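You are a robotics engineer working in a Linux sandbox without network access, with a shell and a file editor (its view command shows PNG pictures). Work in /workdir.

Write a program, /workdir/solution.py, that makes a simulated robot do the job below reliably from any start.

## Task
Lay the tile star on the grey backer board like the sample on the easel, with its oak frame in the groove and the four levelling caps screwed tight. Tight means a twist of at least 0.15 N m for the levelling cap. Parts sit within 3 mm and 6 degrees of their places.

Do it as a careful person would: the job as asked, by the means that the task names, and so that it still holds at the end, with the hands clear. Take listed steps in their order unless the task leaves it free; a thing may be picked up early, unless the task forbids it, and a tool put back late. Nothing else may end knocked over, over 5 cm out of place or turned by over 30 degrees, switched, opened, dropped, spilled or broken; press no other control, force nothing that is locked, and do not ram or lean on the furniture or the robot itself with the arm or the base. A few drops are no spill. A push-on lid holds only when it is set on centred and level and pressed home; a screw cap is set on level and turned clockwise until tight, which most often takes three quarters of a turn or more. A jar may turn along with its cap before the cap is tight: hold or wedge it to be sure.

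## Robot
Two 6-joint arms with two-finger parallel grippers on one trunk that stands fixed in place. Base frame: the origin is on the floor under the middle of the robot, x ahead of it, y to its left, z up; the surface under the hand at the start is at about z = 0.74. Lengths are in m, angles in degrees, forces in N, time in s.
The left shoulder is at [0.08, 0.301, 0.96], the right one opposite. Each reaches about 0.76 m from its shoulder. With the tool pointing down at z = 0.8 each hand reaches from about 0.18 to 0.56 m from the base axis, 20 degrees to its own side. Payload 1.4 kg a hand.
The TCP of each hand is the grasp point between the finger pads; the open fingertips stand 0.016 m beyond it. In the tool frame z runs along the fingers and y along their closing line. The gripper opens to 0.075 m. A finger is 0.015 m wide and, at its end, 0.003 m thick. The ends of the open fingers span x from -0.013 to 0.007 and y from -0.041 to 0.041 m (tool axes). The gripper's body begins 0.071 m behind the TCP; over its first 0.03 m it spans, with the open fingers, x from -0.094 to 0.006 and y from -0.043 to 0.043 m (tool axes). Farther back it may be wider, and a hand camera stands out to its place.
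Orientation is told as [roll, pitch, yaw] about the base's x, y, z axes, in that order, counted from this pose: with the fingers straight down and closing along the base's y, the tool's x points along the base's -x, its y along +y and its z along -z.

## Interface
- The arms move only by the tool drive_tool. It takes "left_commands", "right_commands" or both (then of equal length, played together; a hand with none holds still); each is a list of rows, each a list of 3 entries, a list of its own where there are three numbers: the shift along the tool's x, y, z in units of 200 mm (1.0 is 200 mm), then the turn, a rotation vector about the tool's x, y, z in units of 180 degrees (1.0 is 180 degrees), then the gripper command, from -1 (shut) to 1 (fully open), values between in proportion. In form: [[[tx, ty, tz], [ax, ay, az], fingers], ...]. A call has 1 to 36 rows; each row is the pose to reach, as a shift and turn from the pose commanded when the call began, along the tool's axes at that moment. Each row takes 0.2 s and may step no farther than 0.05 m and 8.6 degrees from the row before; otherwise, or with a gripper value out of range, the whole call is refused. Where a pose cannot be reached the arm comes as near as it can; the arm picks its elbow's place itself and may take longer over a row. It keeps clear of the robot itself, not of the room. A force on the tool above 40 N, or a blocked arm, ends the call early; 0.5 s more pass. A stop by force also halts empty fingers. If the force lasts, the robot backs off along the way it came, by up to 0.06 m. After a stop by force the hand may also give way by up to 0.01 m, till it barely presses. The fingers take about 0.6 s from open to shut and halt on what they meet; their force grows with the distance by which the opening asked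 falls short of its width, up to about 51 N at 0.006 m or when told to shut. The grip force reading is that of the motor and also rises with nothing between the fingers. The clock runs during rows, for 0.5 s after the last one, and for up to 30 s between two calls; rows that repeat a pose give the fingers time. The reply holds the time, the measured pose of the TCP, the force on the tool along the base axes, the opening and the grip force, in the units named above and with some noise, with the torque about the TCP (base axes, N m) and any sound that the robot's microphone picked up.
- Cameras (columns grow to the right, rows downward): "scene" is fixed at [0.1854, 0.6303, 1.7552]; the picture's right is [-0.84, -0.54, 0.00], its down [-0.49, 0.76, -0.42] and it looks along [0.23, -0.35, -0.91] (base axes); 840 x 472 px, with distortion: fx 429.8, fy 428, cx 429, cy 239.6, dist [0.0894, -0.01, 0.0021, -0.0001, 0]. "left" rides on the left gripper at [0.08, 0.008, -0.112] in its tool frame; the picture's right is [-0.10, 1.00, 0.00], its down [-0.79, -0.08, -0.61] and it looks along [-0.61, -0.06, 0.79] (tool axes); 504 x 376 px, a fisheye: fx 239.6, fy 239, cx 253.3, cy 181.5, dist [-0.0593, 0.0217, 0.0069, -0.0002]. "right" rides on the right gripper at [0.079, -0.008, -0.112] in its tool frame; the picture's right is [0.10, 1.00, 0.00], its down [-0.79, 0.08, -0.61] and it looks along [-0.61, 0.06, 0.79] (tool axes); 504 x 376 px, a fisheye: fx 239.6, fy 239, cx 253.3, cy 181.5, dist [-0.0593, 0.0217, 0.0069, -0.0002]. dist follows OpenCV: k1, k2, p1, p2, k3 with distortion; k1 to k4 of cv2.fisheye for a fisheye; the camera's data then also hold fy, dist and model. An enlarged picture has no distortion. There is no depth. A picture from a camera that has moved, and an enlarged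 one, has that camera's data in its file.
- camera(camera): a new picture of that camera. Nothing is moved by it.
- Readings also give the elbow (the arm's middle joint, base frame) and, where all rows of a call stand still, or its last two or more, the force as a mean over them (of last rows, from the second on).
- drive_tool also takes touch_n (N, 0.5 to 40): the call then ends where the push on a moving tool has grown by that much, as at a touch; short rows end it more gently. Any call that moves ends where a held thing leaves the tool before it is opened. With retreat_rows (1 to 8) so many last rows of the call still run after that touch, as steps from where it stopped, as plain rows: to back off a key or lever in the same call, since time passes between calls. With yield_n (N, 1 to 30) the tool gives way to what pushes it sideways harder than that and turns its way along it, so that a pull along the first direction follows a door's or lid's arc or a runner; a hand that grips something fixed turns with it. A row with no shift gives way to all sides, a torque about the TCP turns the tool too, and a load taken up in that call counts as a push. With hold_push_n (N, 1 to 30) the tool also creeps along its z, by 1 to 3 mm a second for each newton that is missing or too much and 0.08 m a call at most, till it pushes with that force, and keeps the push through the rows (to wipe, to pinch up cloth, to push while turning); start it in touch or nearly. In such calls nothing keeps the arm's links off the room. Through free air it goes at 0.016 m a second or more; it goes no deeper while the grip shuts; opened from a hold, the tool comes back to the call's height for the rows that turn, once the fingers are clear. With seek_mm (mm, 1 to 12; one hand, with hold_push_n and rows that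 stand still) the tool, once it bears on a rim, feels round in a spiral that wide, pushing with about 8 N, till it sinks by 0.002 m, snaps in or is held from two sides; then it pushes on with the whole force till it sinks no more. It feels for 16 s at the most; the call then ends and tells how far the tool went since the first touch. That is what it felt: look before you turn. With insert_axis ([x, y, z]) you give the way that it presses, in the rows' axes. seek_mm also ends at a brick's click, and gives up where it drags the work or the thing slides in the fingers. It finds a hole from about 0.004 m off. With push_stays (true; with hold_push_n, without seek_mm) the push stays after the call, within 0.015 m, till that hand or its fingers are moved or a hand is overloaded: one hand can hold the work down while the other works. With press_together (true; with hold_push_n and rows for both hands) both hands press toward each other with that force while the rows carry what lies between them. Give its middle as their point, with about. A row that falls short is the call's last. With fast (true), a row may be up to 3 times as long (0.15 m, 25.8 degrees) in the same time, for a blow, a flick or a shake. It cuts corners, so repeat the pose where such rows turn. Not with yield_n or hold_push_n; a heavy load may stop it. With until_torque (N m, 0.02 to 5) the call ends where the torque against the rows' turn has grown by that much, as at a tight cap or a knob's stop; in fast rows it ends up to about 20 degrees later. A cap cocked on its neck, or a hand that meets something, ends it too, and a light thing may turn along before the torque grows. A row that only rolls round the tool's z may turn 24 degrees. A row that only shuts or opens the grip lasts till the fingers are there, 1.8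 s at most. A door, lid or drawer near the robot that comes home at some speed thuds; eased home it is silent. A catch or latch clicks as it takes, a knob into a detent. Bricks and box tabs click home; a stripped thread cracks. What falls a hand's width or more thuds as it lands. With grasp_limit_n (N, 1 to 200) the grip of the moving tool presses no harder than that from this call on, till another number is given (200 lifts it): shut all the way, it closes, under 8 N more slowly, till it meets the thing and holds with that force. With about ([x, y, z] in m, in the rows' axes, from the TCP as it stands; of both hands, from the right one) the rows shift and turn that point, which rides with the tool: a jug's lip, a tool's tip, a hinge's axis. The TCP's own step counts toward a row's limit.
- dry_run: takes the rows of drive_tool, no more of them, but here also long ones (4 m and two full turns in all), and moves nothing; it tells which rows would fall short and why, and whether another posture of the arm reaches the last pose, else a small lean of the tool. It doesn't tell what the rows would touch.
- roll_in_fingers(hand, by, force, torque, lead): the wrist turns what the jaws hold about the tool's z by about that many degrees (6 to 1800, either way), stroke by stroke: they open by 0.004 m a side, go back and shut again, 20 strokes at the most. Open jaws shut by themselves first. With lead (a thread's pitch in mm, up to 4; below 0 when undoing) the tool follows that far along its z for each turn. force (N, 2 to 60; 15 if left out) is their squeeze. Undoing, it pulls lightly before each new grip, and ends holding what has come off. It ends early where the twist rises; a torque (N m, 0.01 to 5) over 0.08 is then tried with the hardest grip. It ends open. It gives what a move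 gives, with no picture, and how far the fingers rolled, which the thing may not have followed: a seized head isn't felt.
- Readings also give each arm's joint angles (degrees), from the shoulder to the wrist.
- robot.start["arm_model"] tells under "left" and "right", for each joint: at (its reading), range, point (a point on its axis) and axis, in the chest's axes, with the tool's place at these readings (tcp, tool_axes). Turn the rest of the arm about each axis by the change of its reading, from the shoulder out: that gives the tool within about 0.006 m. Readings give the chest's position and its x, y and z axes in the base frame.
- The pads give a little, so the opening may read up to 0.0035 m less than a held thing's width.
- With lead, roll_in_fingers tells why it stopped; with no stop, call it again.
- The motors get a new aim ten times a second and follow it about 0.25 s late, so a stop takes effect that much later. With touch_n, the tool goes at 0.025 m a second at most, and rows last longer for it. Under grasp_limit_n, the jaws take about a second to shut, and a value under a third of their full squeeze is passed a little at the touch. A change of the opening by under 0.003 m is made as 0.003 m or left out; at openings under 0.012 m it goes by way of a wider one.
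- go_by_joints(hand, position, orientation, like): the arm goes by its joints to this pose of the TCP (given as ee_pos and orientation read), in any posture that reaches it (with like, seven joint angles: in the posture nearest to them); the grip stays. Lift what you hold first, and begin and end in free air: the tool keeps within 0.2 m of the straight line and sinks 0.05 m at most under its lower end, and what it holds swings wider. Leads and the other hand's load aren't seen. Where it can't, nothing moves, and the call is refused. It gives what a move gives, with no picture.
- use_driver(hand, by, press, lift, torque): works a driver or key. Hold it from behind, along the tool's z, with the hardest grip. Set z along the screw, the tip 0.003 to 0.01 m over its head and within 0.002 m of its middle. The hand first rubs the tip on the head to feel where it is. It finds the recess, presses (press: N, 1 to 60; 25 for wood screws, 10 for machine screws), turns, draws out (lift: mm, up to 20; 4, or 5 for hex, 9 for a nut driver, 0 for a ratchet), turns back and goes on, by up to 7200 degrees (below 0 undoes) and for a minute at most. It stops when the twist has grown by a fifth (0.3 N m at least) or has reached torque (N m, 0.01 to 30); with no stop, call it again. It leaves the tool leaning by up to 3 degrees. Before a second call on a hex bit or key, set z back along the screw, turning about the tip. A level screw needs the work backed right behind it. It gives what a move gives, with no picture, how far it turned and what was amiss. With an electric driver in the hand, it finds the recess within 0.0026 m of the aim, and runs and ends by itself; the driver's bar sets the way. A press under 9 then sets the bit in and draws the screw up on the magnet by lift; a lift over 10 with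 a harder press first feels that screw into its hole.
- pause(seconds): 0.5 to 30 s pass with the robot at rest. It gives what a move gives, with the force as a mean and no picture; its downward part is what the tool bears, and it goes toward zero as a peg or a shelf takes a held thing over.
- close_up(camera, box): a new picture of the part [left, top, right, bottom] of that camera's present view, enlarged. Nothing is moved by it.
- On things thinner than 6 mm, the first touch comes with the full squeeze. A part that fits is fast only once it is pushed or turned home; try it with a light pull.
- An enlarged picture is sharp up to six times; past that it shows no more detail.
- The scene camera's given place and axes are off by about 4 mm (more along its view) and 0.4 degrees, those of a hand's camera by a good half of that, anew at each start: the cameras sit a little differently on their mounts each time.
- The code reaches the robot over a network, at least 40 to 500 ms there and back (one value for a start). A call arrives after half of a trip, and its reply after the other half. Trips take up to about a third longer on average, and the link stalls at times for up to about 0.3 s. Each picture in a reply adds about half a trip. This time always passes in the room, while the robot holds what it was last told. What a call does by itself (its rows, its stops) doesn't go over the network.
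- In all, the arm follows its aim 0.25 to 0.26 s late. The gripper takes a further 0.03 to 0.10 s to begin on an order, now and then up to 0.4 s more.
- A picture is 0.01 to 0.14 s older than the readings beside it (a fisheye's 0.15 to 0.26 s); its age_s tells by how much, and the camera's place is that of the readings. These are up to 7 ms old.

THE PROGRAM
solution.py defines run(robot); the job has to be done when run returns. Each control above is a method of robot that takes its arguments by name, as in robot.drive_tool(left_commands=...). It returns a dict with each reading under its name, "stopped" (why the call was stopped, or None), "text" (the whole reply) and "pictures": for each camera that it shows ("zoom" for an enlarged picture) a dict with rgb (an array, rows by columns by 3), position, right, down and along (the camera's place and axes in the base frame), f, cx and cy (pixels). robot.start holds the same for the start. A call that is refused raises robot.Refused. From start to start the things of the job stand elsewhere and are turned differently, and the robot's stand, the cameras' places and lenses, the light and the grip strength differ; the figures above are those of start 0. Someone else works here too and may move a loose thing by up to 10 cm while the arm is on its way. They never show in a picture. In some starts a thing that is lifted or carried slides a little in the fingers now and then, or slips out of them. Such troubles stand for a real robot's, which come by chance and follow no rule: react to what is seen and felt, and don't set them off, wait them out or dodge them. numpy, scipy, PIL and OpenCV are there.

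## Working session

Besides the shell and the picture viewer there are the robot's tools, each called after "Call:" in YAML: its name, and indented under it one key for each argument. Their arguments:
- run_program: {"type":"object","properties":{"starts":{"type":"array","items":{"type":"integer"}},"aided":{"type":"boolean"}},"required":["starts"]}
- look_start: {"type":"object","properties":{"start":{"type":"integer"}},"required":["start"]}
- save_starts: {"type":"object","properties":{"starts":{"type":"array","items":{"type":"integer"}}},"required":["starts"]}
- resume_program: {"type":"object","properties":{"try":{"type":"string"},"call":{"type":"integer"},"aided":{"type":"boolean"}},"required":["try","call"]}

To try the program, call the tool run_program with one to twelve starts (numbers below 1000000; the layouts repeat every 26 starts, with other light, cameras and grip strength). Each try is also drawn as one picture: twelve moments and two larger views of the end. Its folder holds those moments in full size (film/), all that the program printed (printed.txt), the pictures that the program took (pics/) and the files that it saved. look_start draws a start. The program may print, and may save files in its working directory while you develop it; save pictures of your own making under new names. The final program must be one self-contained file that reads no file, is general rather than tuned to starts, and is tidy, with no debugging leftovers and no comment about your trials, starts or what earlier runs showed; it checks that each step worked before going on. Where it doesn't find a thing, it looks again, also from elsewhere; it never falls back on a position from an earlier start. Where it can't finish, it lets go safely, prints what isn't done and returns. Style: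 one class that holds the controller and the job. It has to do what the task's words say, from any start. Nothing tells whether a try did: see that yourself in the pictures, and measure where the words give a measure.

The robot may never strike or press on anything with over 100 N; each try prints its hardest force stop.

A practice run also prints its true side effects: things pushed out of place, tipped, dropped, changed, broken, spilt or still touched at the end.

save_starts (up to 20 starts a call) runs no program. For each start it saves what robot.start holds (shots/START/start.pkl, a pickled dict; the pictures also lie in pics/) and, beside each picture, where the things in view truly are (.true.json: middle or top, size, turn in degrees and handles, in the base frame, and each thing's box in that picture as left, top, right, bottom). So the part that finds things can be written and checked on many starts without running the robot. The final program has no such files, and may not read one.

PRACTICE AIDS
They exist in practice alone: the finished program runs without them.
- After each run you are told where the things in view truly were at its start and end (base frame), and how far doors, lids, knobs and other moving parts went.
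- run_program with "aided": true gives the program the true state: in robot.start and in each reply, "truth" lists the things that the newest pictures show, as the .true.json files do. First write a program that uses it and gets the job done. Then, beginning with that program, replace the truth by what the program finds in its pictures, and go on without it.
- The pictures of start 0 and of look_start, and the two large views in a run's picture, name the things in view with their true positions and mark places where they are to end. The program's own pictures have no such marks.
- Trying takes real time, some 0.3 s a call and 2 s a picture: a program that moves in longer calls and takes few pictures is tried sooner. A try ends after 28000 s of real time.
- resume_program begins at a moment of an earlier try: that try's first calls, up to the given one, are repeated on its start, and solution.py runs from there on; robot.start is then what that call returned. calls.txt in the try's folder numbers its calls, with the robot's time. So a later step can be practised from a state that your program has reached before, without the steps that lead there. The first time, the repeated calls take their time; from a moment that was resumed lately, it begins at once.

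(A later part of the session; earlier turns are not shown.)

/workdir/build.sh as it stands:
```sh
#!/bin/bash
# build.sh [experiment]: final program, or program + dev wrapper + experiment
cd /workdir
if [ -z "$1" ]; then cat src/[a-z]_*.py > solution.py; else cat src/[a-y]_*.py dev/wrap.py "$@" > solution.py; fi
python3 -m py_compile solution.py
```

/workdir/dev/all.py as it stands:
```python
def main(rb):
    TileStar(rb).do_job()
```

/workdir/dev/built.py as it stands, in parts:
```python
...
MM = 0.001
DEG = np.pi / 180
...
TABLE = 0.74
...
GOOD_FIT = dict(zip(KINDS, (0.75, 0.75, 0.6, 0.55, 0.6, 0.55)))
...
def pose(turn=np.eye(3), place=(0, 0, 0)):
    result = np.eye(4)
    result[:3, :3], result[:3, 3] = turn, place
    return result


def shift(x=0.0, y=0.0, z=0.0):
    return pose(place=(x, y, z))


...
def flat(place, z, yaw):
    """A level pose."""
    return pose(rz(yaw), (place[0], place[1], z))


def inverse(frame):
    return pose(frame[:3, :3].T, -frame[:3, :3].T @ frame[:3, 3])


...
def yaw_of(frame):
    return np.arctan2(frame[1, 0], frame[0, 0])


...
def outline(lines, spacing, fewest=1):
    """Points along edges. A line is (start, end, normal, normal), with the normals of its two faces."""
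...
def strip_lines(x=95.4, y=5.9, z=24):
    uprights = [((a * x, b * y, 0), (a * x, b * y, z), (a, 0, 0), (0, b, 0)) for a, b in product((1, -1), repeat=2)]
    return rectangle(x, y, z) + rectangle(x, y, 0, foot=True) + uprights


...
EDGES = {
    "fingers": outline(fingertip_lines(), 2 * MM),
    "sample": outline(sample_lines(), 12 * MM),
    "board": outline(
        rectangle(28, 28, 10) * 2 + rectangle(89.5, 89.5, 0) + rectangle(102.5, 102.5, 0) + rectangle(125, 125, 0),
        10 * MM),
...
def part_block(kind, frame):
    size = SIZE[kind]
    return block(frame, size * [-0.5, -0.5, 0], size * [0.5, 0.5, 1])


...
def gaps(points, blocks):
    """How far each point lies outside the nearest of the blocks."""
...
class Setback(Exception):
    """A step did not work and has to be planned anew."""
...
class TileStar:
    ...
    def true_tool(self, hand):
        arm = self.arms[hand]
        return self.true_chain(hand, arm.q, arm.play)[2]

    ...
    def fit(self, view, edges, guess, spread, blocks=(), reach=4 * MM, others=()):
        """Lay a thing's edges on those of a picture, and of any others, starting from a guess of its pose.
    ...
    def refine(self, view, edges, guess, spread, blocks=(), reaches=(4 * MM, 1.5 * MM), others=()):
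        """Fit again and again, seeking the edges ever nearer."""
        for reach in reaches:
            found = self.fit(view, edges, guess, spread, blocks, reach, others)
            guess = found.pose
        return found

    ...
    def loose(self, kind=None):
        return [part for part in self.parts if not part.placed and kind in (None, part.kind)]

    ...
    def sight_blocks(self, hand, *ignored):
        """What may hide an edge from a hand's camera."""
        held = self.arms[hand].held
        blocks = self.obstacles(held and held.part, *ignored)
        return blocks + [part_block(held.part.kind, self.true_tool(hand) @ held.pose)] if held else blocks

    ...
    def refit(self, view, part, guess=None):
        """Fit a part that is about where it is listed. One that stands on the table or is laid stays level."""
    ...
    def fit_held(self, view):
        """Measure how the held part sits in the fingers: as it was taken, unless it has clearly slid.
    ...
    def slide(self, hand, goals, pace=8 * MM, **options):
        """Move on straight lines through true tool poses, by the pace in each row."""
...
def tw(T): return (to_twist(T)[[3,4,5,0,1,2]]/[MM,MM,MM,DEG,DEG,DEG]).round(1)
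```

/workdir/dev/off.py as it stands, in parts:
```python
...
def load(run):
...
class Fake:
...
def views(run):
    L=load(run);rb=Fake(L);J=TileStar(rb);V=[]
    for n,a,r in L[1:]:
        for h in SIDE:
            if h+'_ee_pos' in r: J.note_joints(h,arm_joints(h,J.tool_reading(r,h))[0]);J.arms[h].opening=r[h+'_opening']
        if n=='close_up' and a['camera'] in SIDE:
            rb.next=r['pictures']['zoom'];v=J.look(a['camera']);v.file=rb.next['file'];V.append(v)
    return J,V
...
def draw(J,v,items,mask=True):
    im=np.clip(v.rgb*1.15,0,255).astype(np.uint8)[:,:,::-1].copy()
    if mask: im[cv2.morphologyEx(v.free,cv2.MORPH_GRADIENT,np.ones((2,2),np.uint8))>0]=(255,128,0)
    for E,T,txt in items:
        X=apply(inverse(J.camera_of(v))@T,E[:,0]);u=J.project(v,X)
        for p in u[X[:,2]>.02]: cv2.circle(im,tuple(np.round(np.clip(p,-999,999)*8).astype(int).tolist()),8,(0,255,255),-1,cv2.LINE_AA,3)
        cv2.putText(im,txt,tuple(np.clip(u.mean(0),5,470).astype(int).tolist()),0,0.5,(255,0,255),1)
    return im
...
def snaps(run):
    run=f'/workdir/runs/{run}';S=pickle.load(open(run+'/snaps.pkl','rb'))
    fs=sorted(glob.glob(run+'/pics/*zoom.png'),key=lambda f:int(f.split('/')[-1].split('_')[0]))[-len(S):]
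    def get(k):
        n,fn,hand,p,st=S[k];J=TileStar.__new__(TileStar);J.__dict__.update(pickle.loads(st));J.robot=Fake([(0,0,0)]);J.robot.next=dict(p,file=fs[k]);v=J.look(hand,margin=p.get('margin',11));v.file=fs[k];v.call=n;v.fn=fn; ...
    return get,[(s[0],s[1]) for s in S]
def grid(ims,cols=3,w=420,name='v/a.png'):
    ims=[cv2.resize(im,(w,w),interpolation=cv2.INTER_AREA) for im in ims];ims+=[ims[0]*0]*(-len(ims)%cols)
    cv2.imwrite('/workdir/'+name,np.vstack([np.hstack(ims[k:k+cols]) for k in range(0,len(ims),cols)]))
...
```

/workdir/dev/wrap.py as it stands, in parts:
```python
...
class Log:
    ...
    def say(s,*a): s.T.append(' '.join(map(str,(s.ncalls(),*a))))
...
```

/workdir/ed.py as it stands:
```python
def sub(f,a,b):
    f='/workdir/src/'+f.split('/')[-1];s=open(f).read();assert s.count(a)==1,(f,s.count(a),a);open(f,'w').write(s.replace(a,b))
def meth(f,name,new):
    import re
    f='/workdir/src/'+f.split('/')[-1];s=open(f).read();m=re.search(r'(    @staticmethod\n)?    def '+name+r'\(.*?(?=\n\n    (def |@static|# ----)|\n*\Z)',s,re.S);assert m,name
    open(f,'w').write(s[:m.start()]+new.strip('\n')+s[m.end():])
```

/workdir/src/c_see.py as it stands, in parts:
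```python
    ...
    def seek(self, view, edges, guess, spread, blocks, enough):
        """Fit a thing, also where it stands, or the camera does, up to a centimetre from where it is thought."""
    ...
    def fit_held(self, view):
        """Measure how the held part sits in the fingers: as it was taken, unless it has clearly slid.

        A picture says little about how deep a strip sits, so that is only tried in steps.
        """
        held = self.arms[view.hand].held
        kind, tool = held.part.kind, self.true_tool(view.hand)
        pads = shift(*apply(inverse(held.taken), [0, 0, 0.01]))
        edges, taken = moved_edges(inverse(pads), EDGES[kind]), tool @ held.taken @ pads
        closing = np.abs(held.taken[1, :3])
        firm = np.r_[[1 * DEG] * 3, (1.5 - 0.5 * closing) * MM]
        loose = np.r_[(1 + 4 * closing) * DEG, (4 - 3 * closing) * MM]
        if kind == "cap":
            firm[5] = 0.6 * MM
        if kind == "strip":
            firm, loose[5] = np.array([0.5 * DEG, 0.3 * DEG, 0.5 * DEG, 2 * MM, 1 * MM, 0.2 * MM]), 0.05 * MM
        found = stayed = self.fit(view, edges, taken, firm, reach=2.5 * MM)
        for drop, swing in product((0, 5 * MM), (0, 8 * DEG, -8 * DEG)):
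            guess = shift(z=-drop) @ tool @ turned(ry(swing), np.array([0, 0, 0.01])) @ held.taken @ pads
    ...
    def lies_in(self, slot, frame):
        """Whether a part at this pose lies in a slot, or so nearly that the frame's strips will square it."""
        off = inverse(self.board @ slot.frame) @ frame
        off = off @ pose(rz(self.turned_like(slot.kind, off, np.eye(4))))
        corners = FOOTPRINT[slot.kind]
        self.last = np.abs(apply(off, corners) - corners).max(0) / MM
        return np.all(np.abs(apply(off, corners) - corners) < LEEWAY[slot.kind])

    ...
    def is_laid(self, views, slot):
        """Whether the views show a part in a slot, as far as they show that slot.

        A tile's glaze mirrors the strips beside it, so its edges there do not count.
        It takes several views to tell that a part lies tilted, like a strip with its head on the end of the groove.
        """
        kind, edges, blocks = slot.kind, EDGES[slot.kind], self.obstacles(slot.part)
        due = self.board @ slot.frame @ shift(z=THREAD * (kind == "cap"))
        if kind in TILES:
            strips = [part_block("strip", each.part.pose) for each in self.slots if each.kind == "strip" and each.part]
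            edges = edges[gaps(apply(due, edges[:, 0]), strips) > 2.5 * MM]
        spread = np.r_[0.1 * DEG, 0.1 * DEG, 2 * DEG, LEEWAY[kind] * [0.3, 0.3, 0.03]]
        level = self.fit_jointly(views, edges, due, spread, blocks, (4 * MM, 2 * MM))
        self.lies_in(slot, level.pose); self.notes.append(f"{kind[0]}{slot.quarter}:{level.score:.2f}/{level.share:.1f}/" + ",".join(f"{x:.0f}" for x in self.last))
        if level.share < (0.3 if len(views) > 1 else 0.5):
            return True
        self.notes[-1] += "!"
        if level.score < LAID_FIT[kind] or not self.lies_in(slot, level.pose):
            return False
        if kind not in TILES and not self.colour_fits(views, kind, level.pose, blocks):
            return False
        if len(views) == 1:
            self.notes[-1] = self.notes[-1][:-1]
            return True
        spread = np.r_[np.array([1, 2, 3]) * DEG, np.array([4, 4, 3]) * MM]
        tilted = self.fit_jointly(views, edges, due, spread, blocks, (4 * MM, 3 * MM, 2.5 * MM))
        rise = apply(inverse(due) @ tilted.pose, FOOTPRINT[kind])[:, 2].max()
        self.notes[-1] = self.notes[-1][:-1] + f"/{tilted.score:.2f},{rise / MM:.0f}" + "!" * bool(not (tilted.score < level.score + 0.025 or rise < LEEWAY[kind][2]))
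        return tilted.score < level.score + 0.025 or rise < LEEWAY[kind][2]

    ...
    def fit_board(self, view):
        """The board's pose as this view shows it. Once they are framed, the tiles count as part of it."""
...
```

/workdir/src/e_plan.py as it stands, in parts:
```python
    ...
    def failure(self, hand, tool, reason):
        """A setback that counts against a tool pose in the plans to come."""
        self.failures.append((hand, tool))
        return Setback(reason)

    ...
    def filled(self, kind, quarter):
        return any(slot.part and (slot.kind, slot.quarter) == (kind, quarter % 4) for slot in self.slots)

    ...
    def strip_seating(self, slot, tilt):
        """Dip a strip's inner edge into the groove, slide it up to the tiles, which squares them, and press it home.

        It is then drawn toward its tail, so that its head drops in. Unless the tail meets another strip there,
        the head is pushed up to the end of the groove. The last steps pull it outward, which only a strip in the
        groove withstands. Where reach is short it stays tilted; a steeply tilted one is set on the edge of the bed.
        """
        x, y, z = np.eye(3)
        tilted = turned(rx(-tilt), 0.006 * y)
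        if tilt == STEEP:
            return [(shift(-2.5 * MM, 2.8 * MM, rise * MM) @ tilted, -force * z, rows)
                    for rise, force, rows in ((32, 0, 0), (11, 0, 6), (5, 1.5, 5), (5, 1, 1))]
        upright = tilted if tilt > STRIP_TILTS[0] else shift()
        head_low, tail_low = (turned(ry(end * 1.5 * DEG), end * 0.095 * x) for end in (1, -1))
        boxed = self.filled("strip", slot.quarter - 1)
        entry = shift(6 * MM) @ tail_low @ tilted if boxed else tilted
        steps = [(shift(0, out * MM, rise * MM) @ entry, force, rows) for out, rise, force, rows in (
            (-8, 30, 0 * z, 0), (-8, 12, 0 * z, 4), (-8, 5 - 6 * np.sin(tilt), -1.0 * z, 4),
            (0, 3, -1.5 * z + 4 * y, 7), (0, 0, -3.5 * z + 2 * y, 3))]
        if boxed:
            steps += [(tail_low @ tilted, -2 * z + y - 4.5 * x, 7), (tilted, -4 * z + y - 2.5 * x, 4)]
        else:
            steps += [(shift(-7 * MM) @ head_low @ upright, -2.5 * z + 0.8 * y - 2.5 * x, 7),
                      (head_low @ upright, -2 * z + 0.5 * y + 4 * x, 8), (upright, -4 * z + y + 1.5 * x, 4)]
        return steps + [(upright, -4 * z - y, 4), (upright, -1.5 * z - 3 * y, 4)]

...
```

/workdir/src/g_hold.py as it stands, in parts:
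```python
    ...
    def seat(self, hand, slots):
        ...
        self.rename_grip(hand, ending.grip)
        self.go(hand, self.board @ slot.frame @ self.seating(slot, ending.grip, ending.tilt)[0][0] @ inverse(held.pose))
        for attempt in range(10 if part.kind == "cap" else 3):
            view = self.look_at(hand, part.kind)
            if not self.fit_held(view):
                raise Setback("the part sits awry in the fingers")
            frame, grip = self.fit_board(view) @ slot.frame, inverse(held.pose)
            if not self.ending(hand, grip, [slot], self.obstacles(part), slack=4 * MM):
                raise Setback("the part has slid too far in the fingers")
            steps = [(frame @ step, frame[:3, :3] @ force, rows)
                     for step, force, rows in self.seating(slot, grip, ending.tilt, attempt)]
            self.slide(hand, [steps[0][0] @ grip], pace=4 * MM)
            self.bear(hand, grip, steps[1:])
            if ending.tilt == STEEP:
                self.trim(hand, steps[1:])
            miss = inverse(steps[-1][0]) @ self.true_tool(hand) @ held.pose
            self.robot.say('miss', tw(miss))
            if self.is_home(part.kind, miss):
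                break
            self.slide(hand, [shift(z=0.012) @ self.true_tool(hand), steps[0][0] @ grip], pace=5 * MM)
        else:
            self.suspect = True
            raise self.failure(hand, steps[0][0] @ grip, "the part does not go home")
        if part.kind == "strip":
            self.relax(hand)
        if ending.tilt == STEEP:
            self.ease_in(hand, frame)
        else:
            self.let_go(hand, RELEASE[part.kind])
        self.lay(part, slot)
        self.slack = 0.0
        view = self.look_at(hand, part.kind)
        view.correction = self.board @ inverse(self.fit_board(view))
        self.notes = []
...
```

```bash
cd /workdir && cat > t77.py <<'E'
# lengthwise evidence profiles for strips
from dev.off import *
import glob
D=[]
for run in sorted(glob.glob('runs/04[68]_*')+glob.glob('runs/050_*')):
    run=run[5:];say=[l.split() for l in open(f'runs/{run}/say.txt')];get,idx=snaps(run)
    seats=[int(w[0]) for w in say if len(w)>2 and w[1]=='SEAT' and w[2]=='strip']
    if run=='050_start21': seats=seats[:4]
    for c in seats:
        before=[k for k,(n,f) in enumerate(idx) if n<c and f=='find_again'][-1];after=[k for k,(n,f) in enumerate(idx) if n>c and f=='seat'][:2]
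        D.append((run,c,[get(k) for k in [before,*after]]))
for _,_,G in D:
    for J,v in G: v.rgb=v.rgb.astype(np.float16);J.robot=None
pickle.dump(D,open('v/strips.pkl','wb'));print(len(D))
E
OMP_NUM_THREADS=1 python3 t77.py; cat > t78.py <<'E'
from dev.off import *
D=pickle.load(open('v/strips.pkl','rb'))
ENDS=outline([l for l in strip_lines() if l[0][0]==l[1][0]],2*MM,6)
for run,c,G in D:
    for J,v in G: v.rgb=v.rgb.astype(np.float32);J.robot=Fake([(0,0,0)]);J.__dict__.setdefault('slack',0)
    out=[]
    J,v=G[0];tip=J.true_tool(v.hand)[:3,3];part=min(J.loose('strip'),key=lambda p:gaps(tip[None],[part_block('strip',p.pose)])[0])
    f=J.refit(v,part);cases=[(J,v,J.refine(v,EDGES['strip'],f.pose,[.3*DEG,.3*DEG,1*DEG,1*MM,1*MM,2*MM]).pose,J.sight_blocks(v.hand,part))]
    J,v=G[1];J.fit_held(v);cases.append((J,v,J.true_tool(v.hand)@J.arms[v.hand].held.pose,()))
    for J,v,F,B in cases:
        xs=np.arange(-40,41,4)*MM
        fits=[J.fit(v,EDGES['strip'],F@shift(x),[.1*DEG,.1*DEG,.1*DEG,2*MM,.2*MM,.2*MM],B,2.5*MM) for x in xs]
        ev=np.array([(f.score-.45)*f.share for f in fits]);d=np.array([(inverse(F)@f.pose)[0,3]/MM for f in fits]);k=ev.argmax();far=np.abs(d-d[k])>4
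        out.append(f'{d[k]:4.0f} {ev[k]*100:3.0f} m{(ev[k]-ev[far].max())*100:2.0f}@{d[far][ev[far].argmax()]:3.0f} z{(ev[k]-ev[10])*100:2.0f}')
    print(run[:3],run[9:],c,' | '.join(out),end='\n' if D.index((run,c,G))%2 else '   ||  ') if 0 else None
    if any(abs(float(o[:4]))>2.5 or int(o.split('m')[1][:2])<2 for o in out): print(run[:3],run[9:],c,' | '.join(out))
E
OMP_NUM_THREADS=1 python3 t78.py
```

```text
74
046 11 315  -18  29 m 5@ -0 z 5 |  -28  19 m 3@-19 z12
046 11 338   -3  28 m 6@  2 z 4 |    0  15 m 2@ -9 z 1
046 11 522  -13  30 m 4@ -2 z 4 |   -1   8 m 0@-15 z 0
046 11 574  -10  30 m 7@  8 z 7 |  -12   4 m 0@-25 z 4
046 11 634  -14  28 m 5@  2 z 6 |  -22  15 m 0@-17 z 8
048 11 259   -0  25 m15@  5 z 0 |  -32   4 m 0@-40 z 1
048 16 241    0  36 m10@ -8 z 0 |    3  17 m 1@-23 z 7
048 22 206   -0  33 m15@ -5 z 0 |  -16   8 m 0@  0 z 0
050 21 227  -19  38 m 1@-15 z 9 |  -14  24 m 5@-21 z11
```

```bash
cd /workdir && cat > t79.py <<'E'
from dev.off import *
D=pickle.load(open('v/strips.pkl','rb'));ims=[]
for run,c,G in D:
    if (run,c) not in [('046_start11',315),('046_start11',522),('050_start21',227)]: continue
    for J,v in G: v.rgb=v.rgb.astype(np.float32);J.robot=Fake([(0,0,0)]);J.__dict__.setdefault('slack',0)
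    J,v=G[0];tip=J.true_tool(v.hand)[:3,3];part=min(J.loose('strip'),key=lambda p:gaps(tip[None],[part_block('strip',p.pose)])[0])
    print(run,c,part.pose[:3,3],yaw_of(part.pose)/DEG,J.board[:2,3])
    f=J.refit(v,part);cases=[(J,v,f.pose,J.sight_blocks(v.hand,part))]
    J,v=G[1];J.fit_held(v);cases.append((J,v,J.true_tool(v.hand)@J.arms[v.hand].held.pose,()))
    for J,v,F,B in cases:
        xs=np.arange(-40,41,4)*MM
        fits=[J.fit(v,EDGES['strip'],F@shift(x),[.1*DEG,.1*DEG,.1*DEG,2*MM,.2*MM,.2*MM],B,2.5*MM) for x in xs]
        ev=np.array([(f.score-.45)*f.share for f in fits]);print((ev*100).round())
        ims.append(draw(J,v,[(EDGES['strip'],fits[ev.argmax()].pose,'')],mask=False))
grid(ims[::2]+ims[1::2],3,430)
E
OMP_NUM_THREADS=1 python3 t79.py
```

```text
046_start11 315 [ 0.3733 -0.0684  0.74  ] 90.42400124550043 [ 0.5712 -0.0387]
[21. 23. 22. 27. 29. 28. 24. 23. 22. 22. 23. 18. 17. 14. 10.  5.  5.  5.  4.  2.  2.]
[14. 14. 17. 19. 19. 15. 15. 14. 13. 12.  7.  2.  2.  3.  1. -1. -1. -3. -3. -3. -4.]
046_start11 522 [ 0.3726 -0.0677  0.74  ] 90.7482072778961 [ 0.5712 -0.0387]
[23. 24. 24. 25. 26. 30. 26. 27. 26. 26. 26. 21. 22. 22. 17. 10.  8.  8.  7.  5.  6.]
[ 6.  4.  4.  5.  4.  7.  8.  7.  6.  6.  8.  2.  1.  2.  0.  1.  0.  0. -0. -0. -0.]
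050_start21 227 [ 0.5177 -0.3857  0.74  ] 93.89463018415647 [ 0.4668 -0.0878]
[26. 25. 28. 30. 29. 43. 43. 45. 34. 31. 29. 28. 29. 27. 27. 22. 22. 21. 21. 20. 20.]
[14. 15. 15. 15. 17. 19. 19. 24. 15. 14. 14. 13. 11. 12. 10.  9. 10.  8.  5.  5.  3.]
```

View /workdir/v/a.png

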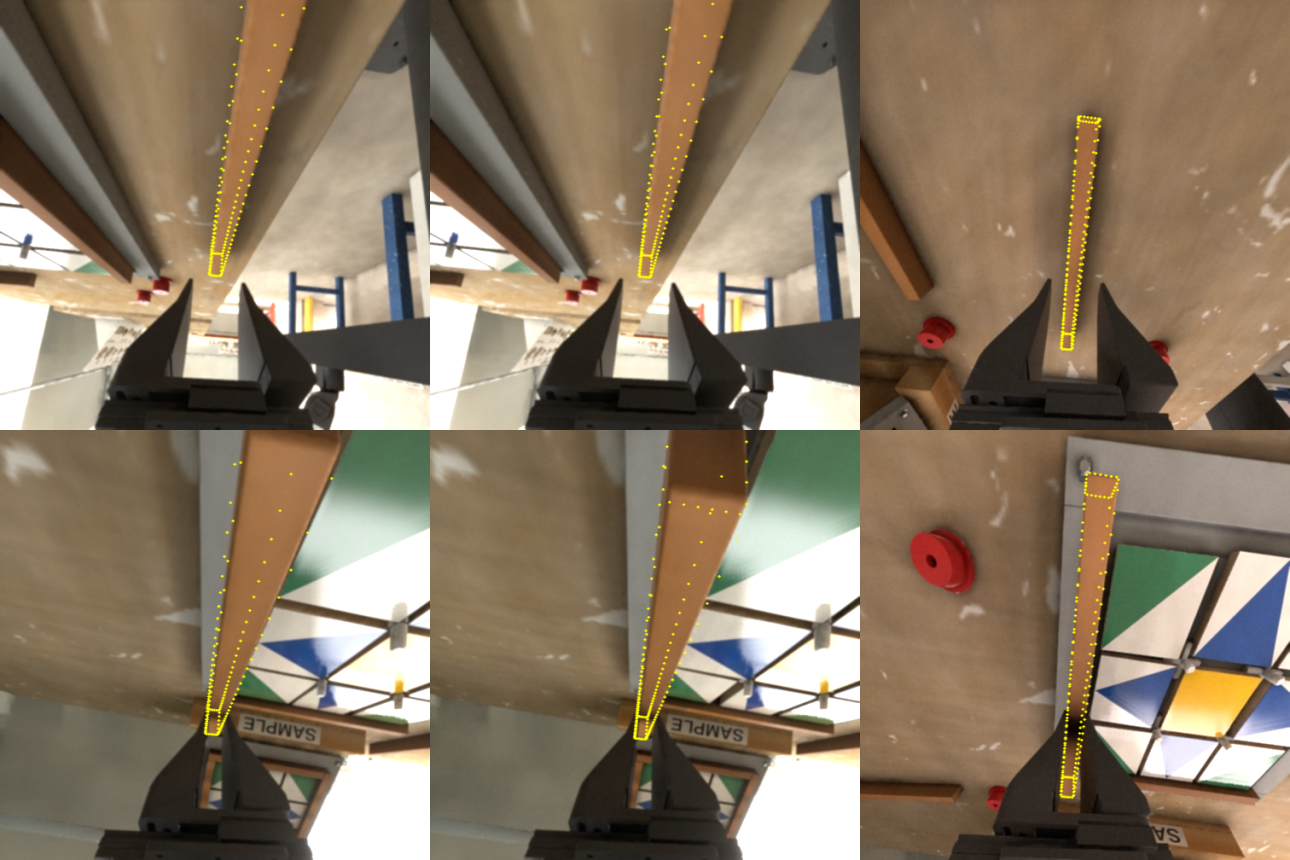

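```bash
cd /workdir && cat > t78.py <<'E'
from dev.off import *
D=pickle.load(open('v/strips.pkl','rb'))
E2=np.r_[EDGES['strip'],outline([l for l in strip_lines() if l[0][0]==l[1][0]],9,6)]
R=[]
for run,c,G in D:
    if run<'048': continue
    for J,v in G: v.rgb=v.rgb.astype(np.float32);J.robot=Fake([(0,0,0)]);J.__dict__.setdefault('slack',0)
    out=[]
    J,v=G[0];tip=J.true_tool(v.hand)[:3,3];part=min(J.loose('strip'),key=lambda p:gaps(tip[None],[part_block('strip',p.pose)])[0])
    f=J.refit(v,part);cases=[(J,v,J.refine(v,EDGES['strip'],f.pose,[.3*DEG,.3*DEG,1*DEG,1*MM,1*MM,2*MM]).pose,J.sight_blocks(v.hand,part))]
    J,v=G[1];J.fit_held(v);cases.append((J,v,J.true_tool(v.hand)@J.arms[v.hand].held.pose,()))
    for J,v,F,B in cases:
        xs=np.arange(-40,41,4)*MM
        fits=[J.fit(v,E2,F@shift(x),[.1*DEG,.1*DEG,.1*DEG,2*MM,.2*MM,.2*MM],B,2.5*MM) for x in xs]
        ev=np.array([(f.score-.45)*f.share for f in fits]);d=np.array([(inverse(F)@f.pose)[0,3]/MM for f in fits]);k=ev.argmax();far=np.abs(d-d[k])>6
        out+=[round(d[k]),round((ev[k]-ev[far].max())*100),round((ev[k]-ev[10])*100)]
    R.append(out)
    if abs(out[0])>2 or abs(out[3])>2: print(run,c,out)
R=np.array(R);print(np.sort(R[:,1]));print(np.sort(R[:,4]))
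E
OMP_NUM_THREADS=1 python3 t78.py
```

```text
048_start11 259 [0, 23, 0, -32, 0, 1]
048_start16 241 [0, 14, 0, 3, 8, 13]
048_start22 206 [0, 26, 0, -47, 2, 2]
050_start21 227 [-19, 12, 12, -14, 7, 16]
[ 8 11 12 13 13 13 14 14 14 14 15 15 15 15 15 16 16 16 17 18 18 18 19 20 20 20 21 22 22 22 22 23 23 23 24 24 24 24 26 26 26 27 28]
[ 0  2  5  5  7  7  7  8  8  9 10 12 13 13 13 14 14 14 15 16 16 17 17 17 17 18 18 19 20 21 21 21 22 22 22 22 22 24 26 29 32 33 34]
```

```bash
cd /workdir && cat > /tmp/p1.py <<'E'
from ed import *
meth('src/c_see.py','refit','''    def find_ends(self, views, kind, frame, blocks=()):
        """A strip's pose, shifted along it where the views clearly show its ends elsewhere. Other parts' poses stay."""
        if "strip" not in kind:
            return frame
        edges = np.r_[EDGES[kind], EDGES[kind][np.abs(EDGES[kind][:, 1, 0]) < 0.5]]
        spread = np.r_[[0.1 * DEG] * 3, np.array([2, 0.2, 0.2]) * MM]
        fits = [self.fit(views[0], edges, frame @ shift(along * MM), spread, blocks, 2.5 * MM, views[1:])
                for along in sorted(range(-40, 41, 4), key=abs)]
        evidence = np.array([(found.score - 0.45) * found.share for found in fits])
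        return fits[evidence.argmax()].pose if evidence.max() > evidence[0] + 0.05 else frame

    def refit(self, view, part):
        """Fit a part that is about where it is listed. One that stands on the table stays level."""
        level = part.pose[2, 3] == TABLE
        tilt, rise = (0.3 * DEG, 0.7 * MM) if level else (2 * DEG, 2 * MM)
        edges, spread = EDGES[part.kind], [tilt, tilt, 3 * DEG, 4 * MM, 4 * MM, rise]
        blocks = self.sight_blocks(view.hand, part)
        found = self.seek(view, edges, part.pose, spread, blocks, GOOD_FIT[part.kind] + 0.1)
        shifted = self.find_ends([view], part.kind, found.pose, blocks)
        if shifted is not found.pose:
            self.robot.say('ENDS', tw(inverse(found.pose) @ shifted)[0])
            found = self.refine(view, edges, shifted, spread, blocks, (1.5 * MM,))
        if level:
            found.pose = flat(found.pose[:2, 3], found.pose[2, 3], yaw_of(found.pose))
        found.good = found.score > GOOD_FIT[part.kind]
        return found
''')
sub('src/c_see.py','''        kind, tool = held.part.kind, self.true_tool(view.hand)
        pads =''','''        kind, tool = held.part.kind, self.true_tool(view.hand)
        before = held.taken
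        held.taken = inverse(tool) @ self.find_ends([view], kind, tool @ held.taken)
        if abs(tw(inverse(before) @ held.taken)[0]) > 0.1: self.robot.say('ENDS held', tw(inverse(before) @ held.taken)[0])
        pads =''')
sub('src/c_see.py','''        self.lies_in(slot, level.pose); self.notes''','''        if kind == "strip" and self.filled(kind, slot.quarter + 1) and not self.filled(kind, slot.quarter - 1):
            level.pose = self.find_ends(views, kind, level.pose, blocks)
        self.lies_in(slot, level.pose); self.notes''')
sub('src/e_plan.py','''        entry = shift(6 * MM) @ tail_low @ tilted if boxed else tilted
        steps = [(shift(0, out * MM, rise * MM) @ entry, force, rows) for out, rise, force, rows in (
            (-8, 30, 0 * z, 0), (-8, 12, 0 * z, 4), (-8, 5 - 6 * np.sin(tilt), -1.0 * z, 4),
            (0, 3, -1.5 * z + 4 * y, 7), (0, 0, -3.5 * z + 2 * y, 3))]
''','''        entry = shift(6 * MM) @ tail_low @ tilted if boxed else tilted
        wide = -11 if self.filled("strip", slot.quarter + 1) else -8
        steps = [(shift(0, out * MM, rise * MM) @ entry, force, rows) for out, rise, force, rows in (
            (wide, 30, 0 * z, 0), (wide, 12, 0 * z, 4), (wide, 5 - 6 * np.sin(tilt), -1.0 * z, 4),
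            (0, 3, -1.5 * z + 4 * y, 8), (0, 0, -3.5 * z + 2 * y, 3))]
''')
sub('src/g_hold.py','''                raise Setback("the part has slid too far in the fingers")''','''                raise self.failure(hand, self.true_tool(hand), "the part has slid too far in the fingers")''')
sub('src/g_hold.py','''                break
            self.slide(hand, [shift(z=0.012) @ self.true_tool(hand), steps[0][0] @ grip], pace=5 * MM)
        else:
            self.suspect = True
''','''                break
            self.suspect = True
            self.slide(hand, [shift(z=0.012) @ self.true_tool(hand), steps[0][0] @ grip], pace=5 * MM)
        else:
''')
E
PYTHONPATH=. python3 /tmp/p1.py; grep -n "refit(" src/*.py; cat > t80.py <<'E'
from dev.off import *
D=pickle.load(open('v/strips.pkl','rb'))
for run,c,G in D:
    for J,v in G: v.rgb=v.rgb.astype(np.float32);J.robot=Fake([(0,0,0)]);J.__dict__.setdefault('slack',0)
    J,v=G[2]
    if any(a.held for a in J.arms.values()): continue
    v.correction=J.board@inverse(J.fit_board(v));J.notes=[]
    for s in J.slots:
        s.__dict__.setdefault('doubted',0)
        if s.kind=='strip' and s.part and J.filled('strip',s.quarter+1) and not J.filled('strip',s.quarter-1):
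            ok=J.is_laid([v],s)
            if not ok or J.last[0]>3: print(run,c,J.notes[-1])
E
OMP_NUM_THREADS=1 python3 t80.py; ./build.sh dev/all.py
```

```text
src/c_see.py:498:    def refit(self, view, part):
src/c_see.py:529:            fits = [self.refit(view, part) for view in views
src/g_hold.py:34:        found = self.refit(view, part)
src/g_hold.py:166:        found = self.refit(self.look_at(hand, part.kind), part)
048_start11 259 s3:0.85/0.7/4,1,0
048_start22 206 s2:0.82/0.7/4,0,1
050_start21 227 s3:0.82/1.0/11,0,0!
```

Call:
run_program:
  starts: [21,31,28,30,40,39,45,27]

```text
start 21: the program ran to its end; ended at 1472 s after 603 calls; force stops 0; side effects: none; picture: runs/051_start21/film.png
truly, at the start (base frame, m): blue and white tile middle [0.325, 0.121, 0.745], turned 84.0 degrees; green and white tile middle [0.422, -0.408, 0.745], turned -129.0 degrees; oak frame strip middle [0.481, 0.174, 0.752], turned -87.0 degrees; blue and white tile middle [0.386, 0.227, 0.745], turned -130.0 degrees; green and white tile middle [0.312, -0.241, 0.745], turned 53.0 degrees; oak frame strip middle [0.514, -0.4, 0.752], turned -86.0 degrees; blue and white tile middle [0.733, 0.138, 0.745], turned -146.0 degrees; green and white tile middle [0.303, -0.364, 0.745], turned -153.0 degrees; oak frame strip middle [0.575, 0.143, 0.752], turned -126.0 degrees; blue and white tile middle [0.619, 0.318, 0.745], turned -51.0 degrees; green and white tile middle [0.384, -0.6, 0.745], turned -54.0 degrees; oak frame strip middle [0.669, -0.444, 0.752], turned 99.0 degrees; levelling cap middle [0.283, 0.252, 0.751], turned 124.0 degrees; levelling cap middle [0.395, -0.296, 0.751], turned 57.0 degrees; levelling cap middle [0.408, 0.089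, 0.751], turned -13.0 degrees; levelling cap middle [0.656, -0.292, 0.751], turned -101.0 degrees
truly, at the end (base frame, m): blue and white tile middle [0.404, -0.089, 0.761], turned 89.0 degrees; green and white tile middle [0.525, -0.029, 0.761], turned 0.0 degrees; oak frame strip middle [0.561, -0.083, 0.763], turned -90.0 degrees; blue and white tile middle [0.464, -0.151, 0.761], turned 180.0 degrees; green and white tile middle [0.404, -0.029, 0.761], turned 90.0 degrees; oak frame strip middle [0.472, -0.186, 0.763], turned 180.0 degrees; blue and white tile middle [0.526, -0.09, 0.761], turned -90.0 degrees; green and white tile middle [0.404, -0.151, 0.761], turned -179.0 degrees; oak frame strip middle [0.369, -0.097, 0.763], turned -90.0 degrees; blue and white tile middle [0.465, -0.029, 0.761], turned 0.0 degrees; green and white tile middle [0.526, -0.151, 0.761], turned -90.0 degrees; oak frame strip middle [0.46, 0.006, 0.763], turned -180.0 degrees; levelling cap middle [0.435, -0.06, 0.777], turned -7.0 degrees; levelling cap middle [0.495, -0.12, 0.777], turned -128.0 degrees; levelling cap middle [0.495, -0.06, 0.777], turned -53.0 degrees; levelling cap middle [0.435, -0.12, 0.777], turned -102.0 degrees
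258 Setback: the part sits awry in the fingers
603 The star is laid and framed, and its caps are tight

start 31: the program ran to its end; ended at 955 s after 372 calls; force stops 0; side effects: none; picture: runs/051_start31/film.png
truly, at the start (base frame, m): blue and white tile middle [0.472, 0.15, 0.745], turned -146.0 degrees; green and white tile middle [0.483, -0.206, 0.745], turned -125.0 degrees; oak frame strip middle [0.599, 0.274, 0.752], turned -90.0 degrees; blue and white tile middle [0.44, 0.292, 0.745], turned -12.0 degrees; green and white tile middle [0.545, -0.425, 0.745], turned -75.0 degrees; oak frame strip middle [0.716, -0.346, 0.752], turned 75.0 degrees; blue and white tile middle [0.371, 0.083, 0.745], turned -71.0 degrees; green and white tile middle [0.503, -0.552, 0.745], turned 95.0 degrees; oak frame strip middle [0.797, 0.214, 0.752], turned -91.0 degrees; blue and white tile middle [0.527, 0.302, 0.745], turned -159.0 degrees; green and white tile middle [0.39, -0.085, 0.745], turned -11.0 degrees; oak frame strip middle [0.57, -0.324, 0.752], turned -157.0 degrees; levelling cap middle [0.37, 0.433, 0.751], turned -93.0 degrees; levelling cap middle [0.388, -0.521, 0.751], turned -36.0 degrees; levelling cap middle [0.578, 0.421, 0.751], turned -99.0 degrees; levelling cap middle [0.419, -0.33, 0.751], turned -148.0 degrees
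truly, at the end (base frame, m): blue and white tile middle [0.626, -0.04, 0.761], turned -90.0 degrees; green and white tile middle [0.504, -0.105, 0.761], turned -180.0 degrees; oak frame strip middle [0.599, 0.274, 0.752], turned -90.0 degrees; blue and white tile middle [0.563, 0.024, 0.761], turned 4.0 degrees; green and white tile middle [0.453, 0.207, 0.745], turned 1.0 degrees; oak frame strip middle [0.716, -0.346, 0.752], turned 75.0 degrees; blue and white tile middle [0.564, -0.104, 0.761], turned 179.0 degrees; green and white tile middle [0.504, 0.023, 0.761], turned 90.0 degrees; oak frame strip middle [0.797, 0.214, 0.752], turned -91.0 degrees; blue and white tile middle [0.502, -0.041, 0.761], turned 90.0 degrees; green and white tile middle [0.625, -0.104, 0.761], turned -92.0 degrees; oak frame strip middle [0.671, -0.037, 0.762], turned -89.0 degrees; levelling cap middle [0.37, 0.433, 0.751], turned -93.0 degrees; levelling cap middle [0.388, -0.521, 0.751], turned -36.0 degrees; levelling cap middle [0.578, 0.421, 0.751], turned -99.0 degrees; levelling cap middle [0.419, -0.33, 0.751], turned -148.0 degrees
199 A green tile is not in its place
245 Setback: the part does not go home
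265 Setback: a part slipped out of the fingers
291 Setback: the part does not go home
304 A frame strip is not in its place
318 Setback: the fingers did not get hold
332 Setback: the fingers did not get hold
347 Setback: the fingers did not get hold
371 Cannot go on: there is no way to get at a part or at its place
372 Not done: a green tile is not laid, a frame strip is not laid, a frame strip is not laid, a frame strip is not laid, a frame strip is not laid, a levelling cap is not laid, a levelling cap is not laid, a levelling cap is not laid, a levelling cap is not laid

start 28: the program ran to its end; ended at 1495 s after 608 calls; force stops 0; side effects: none; picture: runs/051_start28/film.png
truly, at the start (base frame, m): blue and white tile middle [0.425, 0.371, 0.745], turned 33.0 degrees; green and white tile middle [0.295, -0.182, 0.745], turned 19.0 degrees; oak frame strip middle [0.443, 0.195, 0.752], turned -85.0 degrees; blue and white tile middle [0.269, -0.03, 0.745], turned 108.0 degrees; green and white tile middle [0.523, -0.261, 0.745], turned 135.0 degrees; oak frame strip middle [0.413, -0.545, 0.752], turned -26.0 degrees; blue and white tile middle [0.751, 0.12, 0.745], turned -132.0 degrees; green and white tile middle [0.383, -0.269, 0.745], turned 177.0 degrees; oak frame strip middle [0.544, 0.134, 0.752], turned -100.0 degrees; blue and white tile middle [0.359, 0.244, 0.745], turned 46.0 degrees; green and white tile middle [0.53, -0.396, 0.745], turned -55.0 degrees; oak frame strip middle [0.646, -0.3, 0.752], turned -69.0 degrees; levelling cap middle [0.407, 0.062, 0.751], turned 154.0 degrees; levelling cap middle [0.61, -0.449, 0.751], turned 139.0 degrees; levelling cap middle [0.331, 0.368, 0.751], turned 55.0 degrees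; levelling cap middle [0.286, -0.49, 0.751], turned -13.0 degrees
truly, at the end (base frame, m): blue and white tile middle [0.465, -0.029, 0.761], turned 0.0 degrees; green and white tile middle [0.404, -0.03, 0.761], turned 90.0 degrees; oak frame strip middle [0.561, -0.083, 0.763], turned -90.0 degrees; blue and white tile middle [0.404, -0.089, 0.761], turned 90.0 degrees; green and white tile middle [0.526, -0.151, 0.761], turned -90.0 degrees; oak frame strip middle [0.472, -0.186, 0.763], turned 0.0 degrees; blue and white tile middle [0.465, -0.151, 0.761], turned 180.0 degrees; green and white tile middle [0.404, -0.151, 0.761], turned -180.0 degrees; oak frame strip middle [0.459, 0.006, 0.763], turned 0.0 degrees; blue and white tile middle [0.525, -0.09, 0.761], turned -90.0 degrees; green and white tile middle [0.526, -0.029, 0.761], turned 0.0 degrees; oak frame strip middle [0.369, -0.095, 0.763], turned 90.0 degrees; levelling cap middle [0.495, -0.06, 0.777], turned 73.0 degrees; levelling cap middle [0.434, -0.121, 0.777], turned 150.0 degrees; levelling cap middle [0.435, -0.06, 0.777], turned -98.0 degrees; levelling cap middle [0.495, -0.121, 0.777], turned 68.0 degrees
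246 A frame strip is not in its place
608 The star is laid and framed, and its caps are tight

start 30: the program ran to its end; ended at 918 s after 330 calls; force stops 0; side effects: none; picture: runs/051_start30/film.png
truly, at the start (base frame, m): blue and white tile middle [0.384, 0.159, 0.745], turned -96.0 degrees; green and white tile middle [0.758, -0.355, 0.745], turned 156.0 degrees; oak frame strip middle [0.531, 0.169, 0.752], turned 164.0 degrees; blue and white tile middle [0.395, 0.023, 0.745], turned -52.0 degrees; green and white tile middle [0.643, -0.539, 0.745], turned -130.0 degrees; oak frame strip middle [0.525, -0.365, 0.752], turned 78.0 degrees; blue and white tile middle [0.566, 0.261, 0.745], turned 41.0 degrees; green and white tile middle [0.389, -0.132, 0.745], turned -54.0 degrees; oak frame strip middle [0.696, 0.075, 0.752], turned 178.0 degrees; blue and white tile middle [0.45, 0.29, 0.745], turned -154.0 degrees; green and white tile middle [0.722, -0.222, 0.745], turned 175.0 degrees; oak frame strip middle [0.596, -0.325, 0.752], turned -93.0 degrees; levelling cap middle [0.508, 0.393, 0.751], turned 85.0 degrees; levelling cap middle [0.408, -0.284, 0.751], turned 157.0 degrees; levelling cap middle [0.78, 0.205, 0.751], turned 73.0 degrees; levelling cap middle [0.375, -0.215, 0.751], turned -114.0 degrees
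truly, at the end (base frame, m): blue and white tile middle [0.565, -0.151, 0.761], turned 180.0 degrees; green and white tile middle [0.625, -0.023, 0.761], turned 1.0 degrees; oak frame strip middle [0.469, -0.097, 0.763], turned 90.0 degrees; blue and white tile middle [0.504, -0.091, 0.761], turned 90.0 degrees; green and white tile middle [0.626, -0.151, 0.761], turned -89.0 degrees; oak frame strip middle [0.661, -0.083, 0.763], turned 90.0 degrees; blue and white tile middle [0.565, -0.026, 0.761], turned 0.0 degrees; green and white tile middle [0.504, -0.151, 0.761], turned 180.0 degrees; oak frame strip middle [0.696, 0.075, 0.752], turned 178.0 degrees; blue and white tile middle [0.627, -0.09, 0.761], turned -90.0 degrees; green and white tile middle [0.504, -0.026, 0.761], turned 90.0 degrees; oak frame strip middle [0.572, -0.186, 0.763], turned 180.0 degrees; levelling cap middle [0.508, 0.393, 0.751], turned 85.0 degrees; levelling cap middle [0.408, -0.284, 0.751], turned 157.0 degrees; levelling cap middle [0.78, 0.205, 0.751], turned 73.0 degrees; levelling cap middle [0.375, -0.215, 0.751], turned -114.0 degrees
254 Setback: the part does not go home
329 Cannot go on: a frame strip that can be laid was not found
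330 Not done: a frame strip is not laid, a levelling cap is not laid, a levelling cap is not laid, a levelling cap is not laid, a levelling cap is not laid

start 40: the program ran to its end; ended at 1792 s after 654 calls; force stops 0; side effects: none; picture: runs/051_start40/film.png
truly, at the start (base frame, m): blue and white tile middle [0.362, 0.115, 0.745], turned -152.0 degrees; green and white tile middle [0.385, -0.499, 0.745], turned -38.0 degrees; oak frame strip middle [0.544, 0.133, 0.752], turned -85.0 degrees; blue and white tile middle [0.429, 0.295, 0.745], turned 160.0 degrees; green and white tile middle [0.367, -0.273, 0.745], turned -64.0 degrees; oak frame strip middle [0.528, -0.332, 0.752], turned -110.0 degrees; blue and white tile middle [0.344, -0.081, 0.745], turned 46.0 degrees; green and white tile middle [0.438, -0.38, 0.745], turned 89.0 degrees; oak frame strip middle [0.656, 0.024, 0.752], turned 101.0 degrees; blue and white tile middle [0.749, 0.174, 0.745], turned 8.0 degrees; green and white tile middle [0.707, -0.454, 0.745], turned 166.0 degrees; oak frame strip middle [0.699, -0.329, 0.752], turned 47.0 degrees; levelling cap middle [0.527, 0.435, 0.751], turned 149.0 degrees; levelling cap middle [0.343, -0.411, 0.751], turned -132.0 degrees; levelling cap middle [0.449, 0.185, 0.751], turned -53.0 degrees; levelling cap middle [0.621, -0.571, 0.751], turned 40.0 degrees
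truly, at the end (base frame, m): blue and white tile middle [0.515, -0.151, 0.761], turned 180.0 degrees; green and white tile middle [0.454, -0.151, 0.761], turned 180.0 degrees; oak frame strip middle [0.419, -0.097, 0.763], turned 90.0 degrees; blue and white tile middle [0.515, -0.029, 0.761], turned 0.0 degrees; green and white tile middle [0.576, -0.151, 0.761], turned -90.0 degrees; oak frame strip middle [0.611, -0.083, 0.763], turned -90.0 degrees; blue and white tile middle [0.454, -0.09, 0.761], turned 90.0 degrees; green and white tile middle [0.454, -0.029, 0.761], turned 90.0 degrees; oak frame strip middle [0.51, 0.006, 0.763], turned 180.0 degrees; blue and white tile middle [0.577, -0.091, 0.761], turned -90.0 degrees; green and white tile middle [0.576, -0.029, 0.761], turned 0.0 degrees; oak frame strip middle [0.522, -0.186, 0.763], turned 0.0 degrees; levelling cap middle [0.485, -0.06, 0.777], turned 69.0 degrees; levelling cap middle [0.545, -0.121, 0.777], turned -18.0 degrees; levelling cap middle [0.545, -0.06, 0.777], turned -19.0 degrees; levelling cap middle [0.484, -0.121, 0.777], turned 65.0 degrees
130 Setback: a part is not where it was
261 Setback: a part slipped out of the fingers
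654 The star is laid and framed, and its caps are tight

start 39: the program ran to its end; ended at 2427 s after 968 calls; force stops 0; side effects: none; picture: runs/051_start39/film.png
truly, at the start (base frame, m): blue and white tile middle [0.361, -0.174, 0.745], turned 2.0 degrees; green and white tile middle [0.5, -0.267, 0.745], turned -87.0 degrees; oak frame strip middle [0.581, 0.25, 0.752], turned 91.0 degrees; blue and white tile middle [0.467, 0.331, 0.745], turned -106.0 degrees; green and white tile middle [0.492, -0.512, 0.745], turned 9.0 degrees; oak frame strip middle [0.555, -0.26, 0.752], turned -90.0 degrees; blue and white tile middle [0.57, 0.432, 0.745], turned -105.0 degrees; green and white tile middle [0.691, -0.221, 0.745], turned 17.0 degrees; oak frame strip middle [0.638, 0.232, 0.752], turned -96.0 degrees; blue and white tile middle [0.354, 0.095, 0.745], turned 169.0 degrees; green and white tile middle [0.345, -0.046, 0.745], turned -73.0 degrees; oak frame strip middle [0.596, -0.359, 0.752], turned -95.0 degrees; levelling cap middle [0.347, 0.197, 0.751], turned 4.0 degrees; levelling cap middle [0.476, -0.148, 0.751], turned 24.0 degrees; levelling cap middle [0.758, 0.182, 0.751], turned 63.0 degrees; levelling cap middle [0.426, -0.403, 0.751], turned 68.0 degrees
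truly, at the end (base frame, m): blue and white tile middle [0.515, 0.071, 0.761], turned 0.0 degrees; green and white tile middle [0.454, -0.051, 0.761], turned 180.0 degrees; oak frame strip middle [0.419, 0.003, 0.763], turned -90.0 degrees; blue and white tile middle [0.515, -0.051, 0.761], turned 180.0 degrees; green and white tile middle [0.576, 0.071, 0.761], turned 0.0 degrees; oak frame strip middle [0.611, 0.017, 0.763], turned 90.0 degrees; blue and white tile middle [0.577, 0.009, 0.761], turned -90.0 degrees; green and white tile middle [0.576, -0.051, 0.761], turned -90.0 degrees; oak frame strip middle [0.51, 0.106, 0.763], turned 0.0 degrees; blue and white tile middle [0.454, 0.01, 0.761], turned 90.0 degrees; green and white tile middle [0.454, 0.071, 0.761], turned 90.0 degrees; oak frame strip middle [0.522, -0.086, 0.763], turned 0.0 degrees; levelling cap middle [0.545, 0.04, 0.777], turned -79.0 degrees; levelling cap middle [0.485, -0.021, 0.777], turned -59.0 degrees; levelling cap middle [0.485, 0.04, 0.777], turned -26.0 degrees; levelling cap middle [0.545, -0.021, 0.777], turned 142.0 degrees
155 Setback: the part does not go home
169 Setback: a part is not where it was
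194 Setback: the part does not go home
224 Setback: the part does not go home
266 Setback: the part does not go home
298 Setback: the part does not go home
330 Setback: the part does not go home
361 Setback: the part does not go home
372 A frame strip is not in its place
554 Setback: a part is not where it was
968 The star is laid and framed, and its caps are tight

start 45: the program ran to its end; ended at 1447 s after 593 calls; force stops 0; side effects: none; picture: runs/051_start45/film.png
truly, at the start (base frame, m): blue and white tile middle [0.312, 0.236, 0.745], turned -130.0 degrees; green and white tile middle [0.562, -0.212, 0.745], turned -5.0 degrees; oak frame strip middle [0.455, 0.331, 0.752], turned -70.0 degrees; blue and white tile middle [0.556, 0.489, 0.745], turned 71.0 degrees; green and white tile middle [0.368, -0.258, 0.745], turned 86.0 degrees; oak frame strip middle [0.488, -0.261, 0.752], turned 89.0 degrees; blue and white tile middle [0.241, 0.047, 0.745], turned -8.0 degrees; green and white tile middle [0.401, -0.156, 0.745], turned 176.0 degrees; oak frame strip middle [0.552, 0.347, 0.752], turned -70.0 degrees; blue and white tile middle [0.27, 0.383, 0.745], turned 66.0 degrees; green and white tile middle [0.244, -0.05, 0.745], turned 134.0 degrees; oak frame strip middle [0.6, 0.017, 0.752], turned -92.0 degrees; levelling cap middle [0.347, 0.473, 0.751], turned -73.0 degrees; levelling cap middle [0.327, -0.13, 0.751], turned -88.0 degrees; levelling cap middle [0.408, 0.204, 0.751], turned -101.0 degrees; levelling cap middle [0.297, -0.391, 0.751], turned 49.0 degrees
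truly, at the end (base frame, m): blue and white tile middle [0.354, 0.06, 0.761], turned 90.0 degrees; green and white tile middle [0.354, 0.121, 0.761], turned 90.0 degrees; oak frame strip middle [0.511, 0.067, 0.763], turned -90.0 degrees; blue and white tile middle [0.476, 0.059, 0.761], turned -90.0 degrees; green and white tile middle [0.354, -0.001, 0.761], turned 180.0 degrees; oak frame strip middle [0.422, -0.036, 0.763], turned 180.0 degrees; blue and white tile middle [0.415, -0.001, 0.761], turned 180.0 degrees; green and white tile middle [0.476, -0.001, 0.761], turned -90.0 degrees; oak frame strip middle [0.319, 0.053, 0.763], turned 90.0 degrees; blue and white tile middle [0.416, 0.121, 0.761], turned 0.0 degrees; green and white tile middle [0.476, 0.121, 0.761], turned 0.0 degrees; oak frame strip middle [0.408, 0.156, 0.763], turned 180.0 degrees; levelling cap middle [0.446, 0.09, 0.777], turned -119.0 degrees; levelling cap middle [0.385, 0.029, 0.777], turned -175.0 degrees; levelling cap middle [0.445, 0.029, 0.777], turned -79.0 degrees; levelling cap middle [0.385, 0.09, 0.777], turned 150.0 degrees
243 Setback: the fingers did not get hold
593 The star is laid and framed, and its caps are tight

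start 27: the program ran to its end; ended at 1512 s after 639 calls; force stops 0; side effects: none; picture: runs/051_start27/film.png
truly, at the start (base frame, m): blue and white tile middle [0.496, 0.186, 0.745], turned -150.0 degrees; green and white tile middle [0.444, -0.431, 0.745], turned -164.0 degrees; oak frame strip middle [0.526, 0.399, 0.752], turned -176.0 degrees; blue and white tile middle [0.568, 0.305, 0.745], turned -58.0 degrees; green and white tile middle [0.369, -0.165, 0.745], turned -116.0 degrees; oak frame strip middle [0.714, -0.311, 0.752], turned -140.0 degrees; blue and white tile middle [0.671, -0.006, 0.745], turned -2.0 degrees; green and white tile middle [0.644, -0.181, 0.745], turned -143.0 degrees; oak frame strip middle [0.652, 0.179, 0.752], turned -13.0 degrees; blue and white tile middle [0.347, 0.119, 0.745], turned 110.0 degrees; green and white tile middle [0.334, -0.464, 0.745], turned 169.0 degrees; oak frame strip middle [0.532, -0.316, 0.752], turned -87.0 degrees; levelling cap middle [0.405, 0.258, 0.751], turned 115.0 degrees; levelling cap middle [0.375, -0.309, 0.751], turned -12.0 degrees; levelling cap middle [0.341, 0.347, 0.751], turned -102.0 degrees; levelling cap middle [0.593, -0.457, 0.751], turned -91.0 degrees
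truly, at the end (base frame, m): blue and white tile middle [0.454, 0.01, 0.761], turned 90.0 degrees; green and white tile middle [0.576, -0.051, 0.761], turned -90.0 degrees; oak frame strip middle [0.611, 0.017, 0.763], turned 90.0 degrees; blue and white tile middle [0.515, 0.071, 0.761], turned 0.0 degrees; green and white tile middle [0.576, 0.071, 0.761], turned 0.0 degrees; oak frame strip middle [0.419, 0.003, 0.763], turned -90.0 degrees; blue and white tile middle [0.577, 0.009, 0.761], turned -91.0 degrees; green and white tile middle [0.454, -0.051, 0.761], turned 180.0 degrees; oak frame strip middle [0.509, 0.106, 0.763], turned 0.0 degrees; blue and white tile middle [0.516, -0.051, 0.761], turned -180.0 degrees; green and white tile middle [0.454, 0.071, 0.761], turned 90.0 degrees; oak frame strip middle [0.522, -0.086, 0.763], turned 0.0 degrees; levelling cap middle [0.485, 0.04, 0.777], turned 13.0 degrees; levelling cap middle [0.545, -0.021, 0.777], turned 67.0 degrees; levelling cap middle [0.545, 0.04, 0.777], turned 156.0 degrees; levelling cap middle [0.485, -0.021, 0.777], turned -82.0 degrees
140 Setback: a part is not where it was
381 Setback: a part is not where it was
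639 The star is laid and framed, and its caps are tight
```

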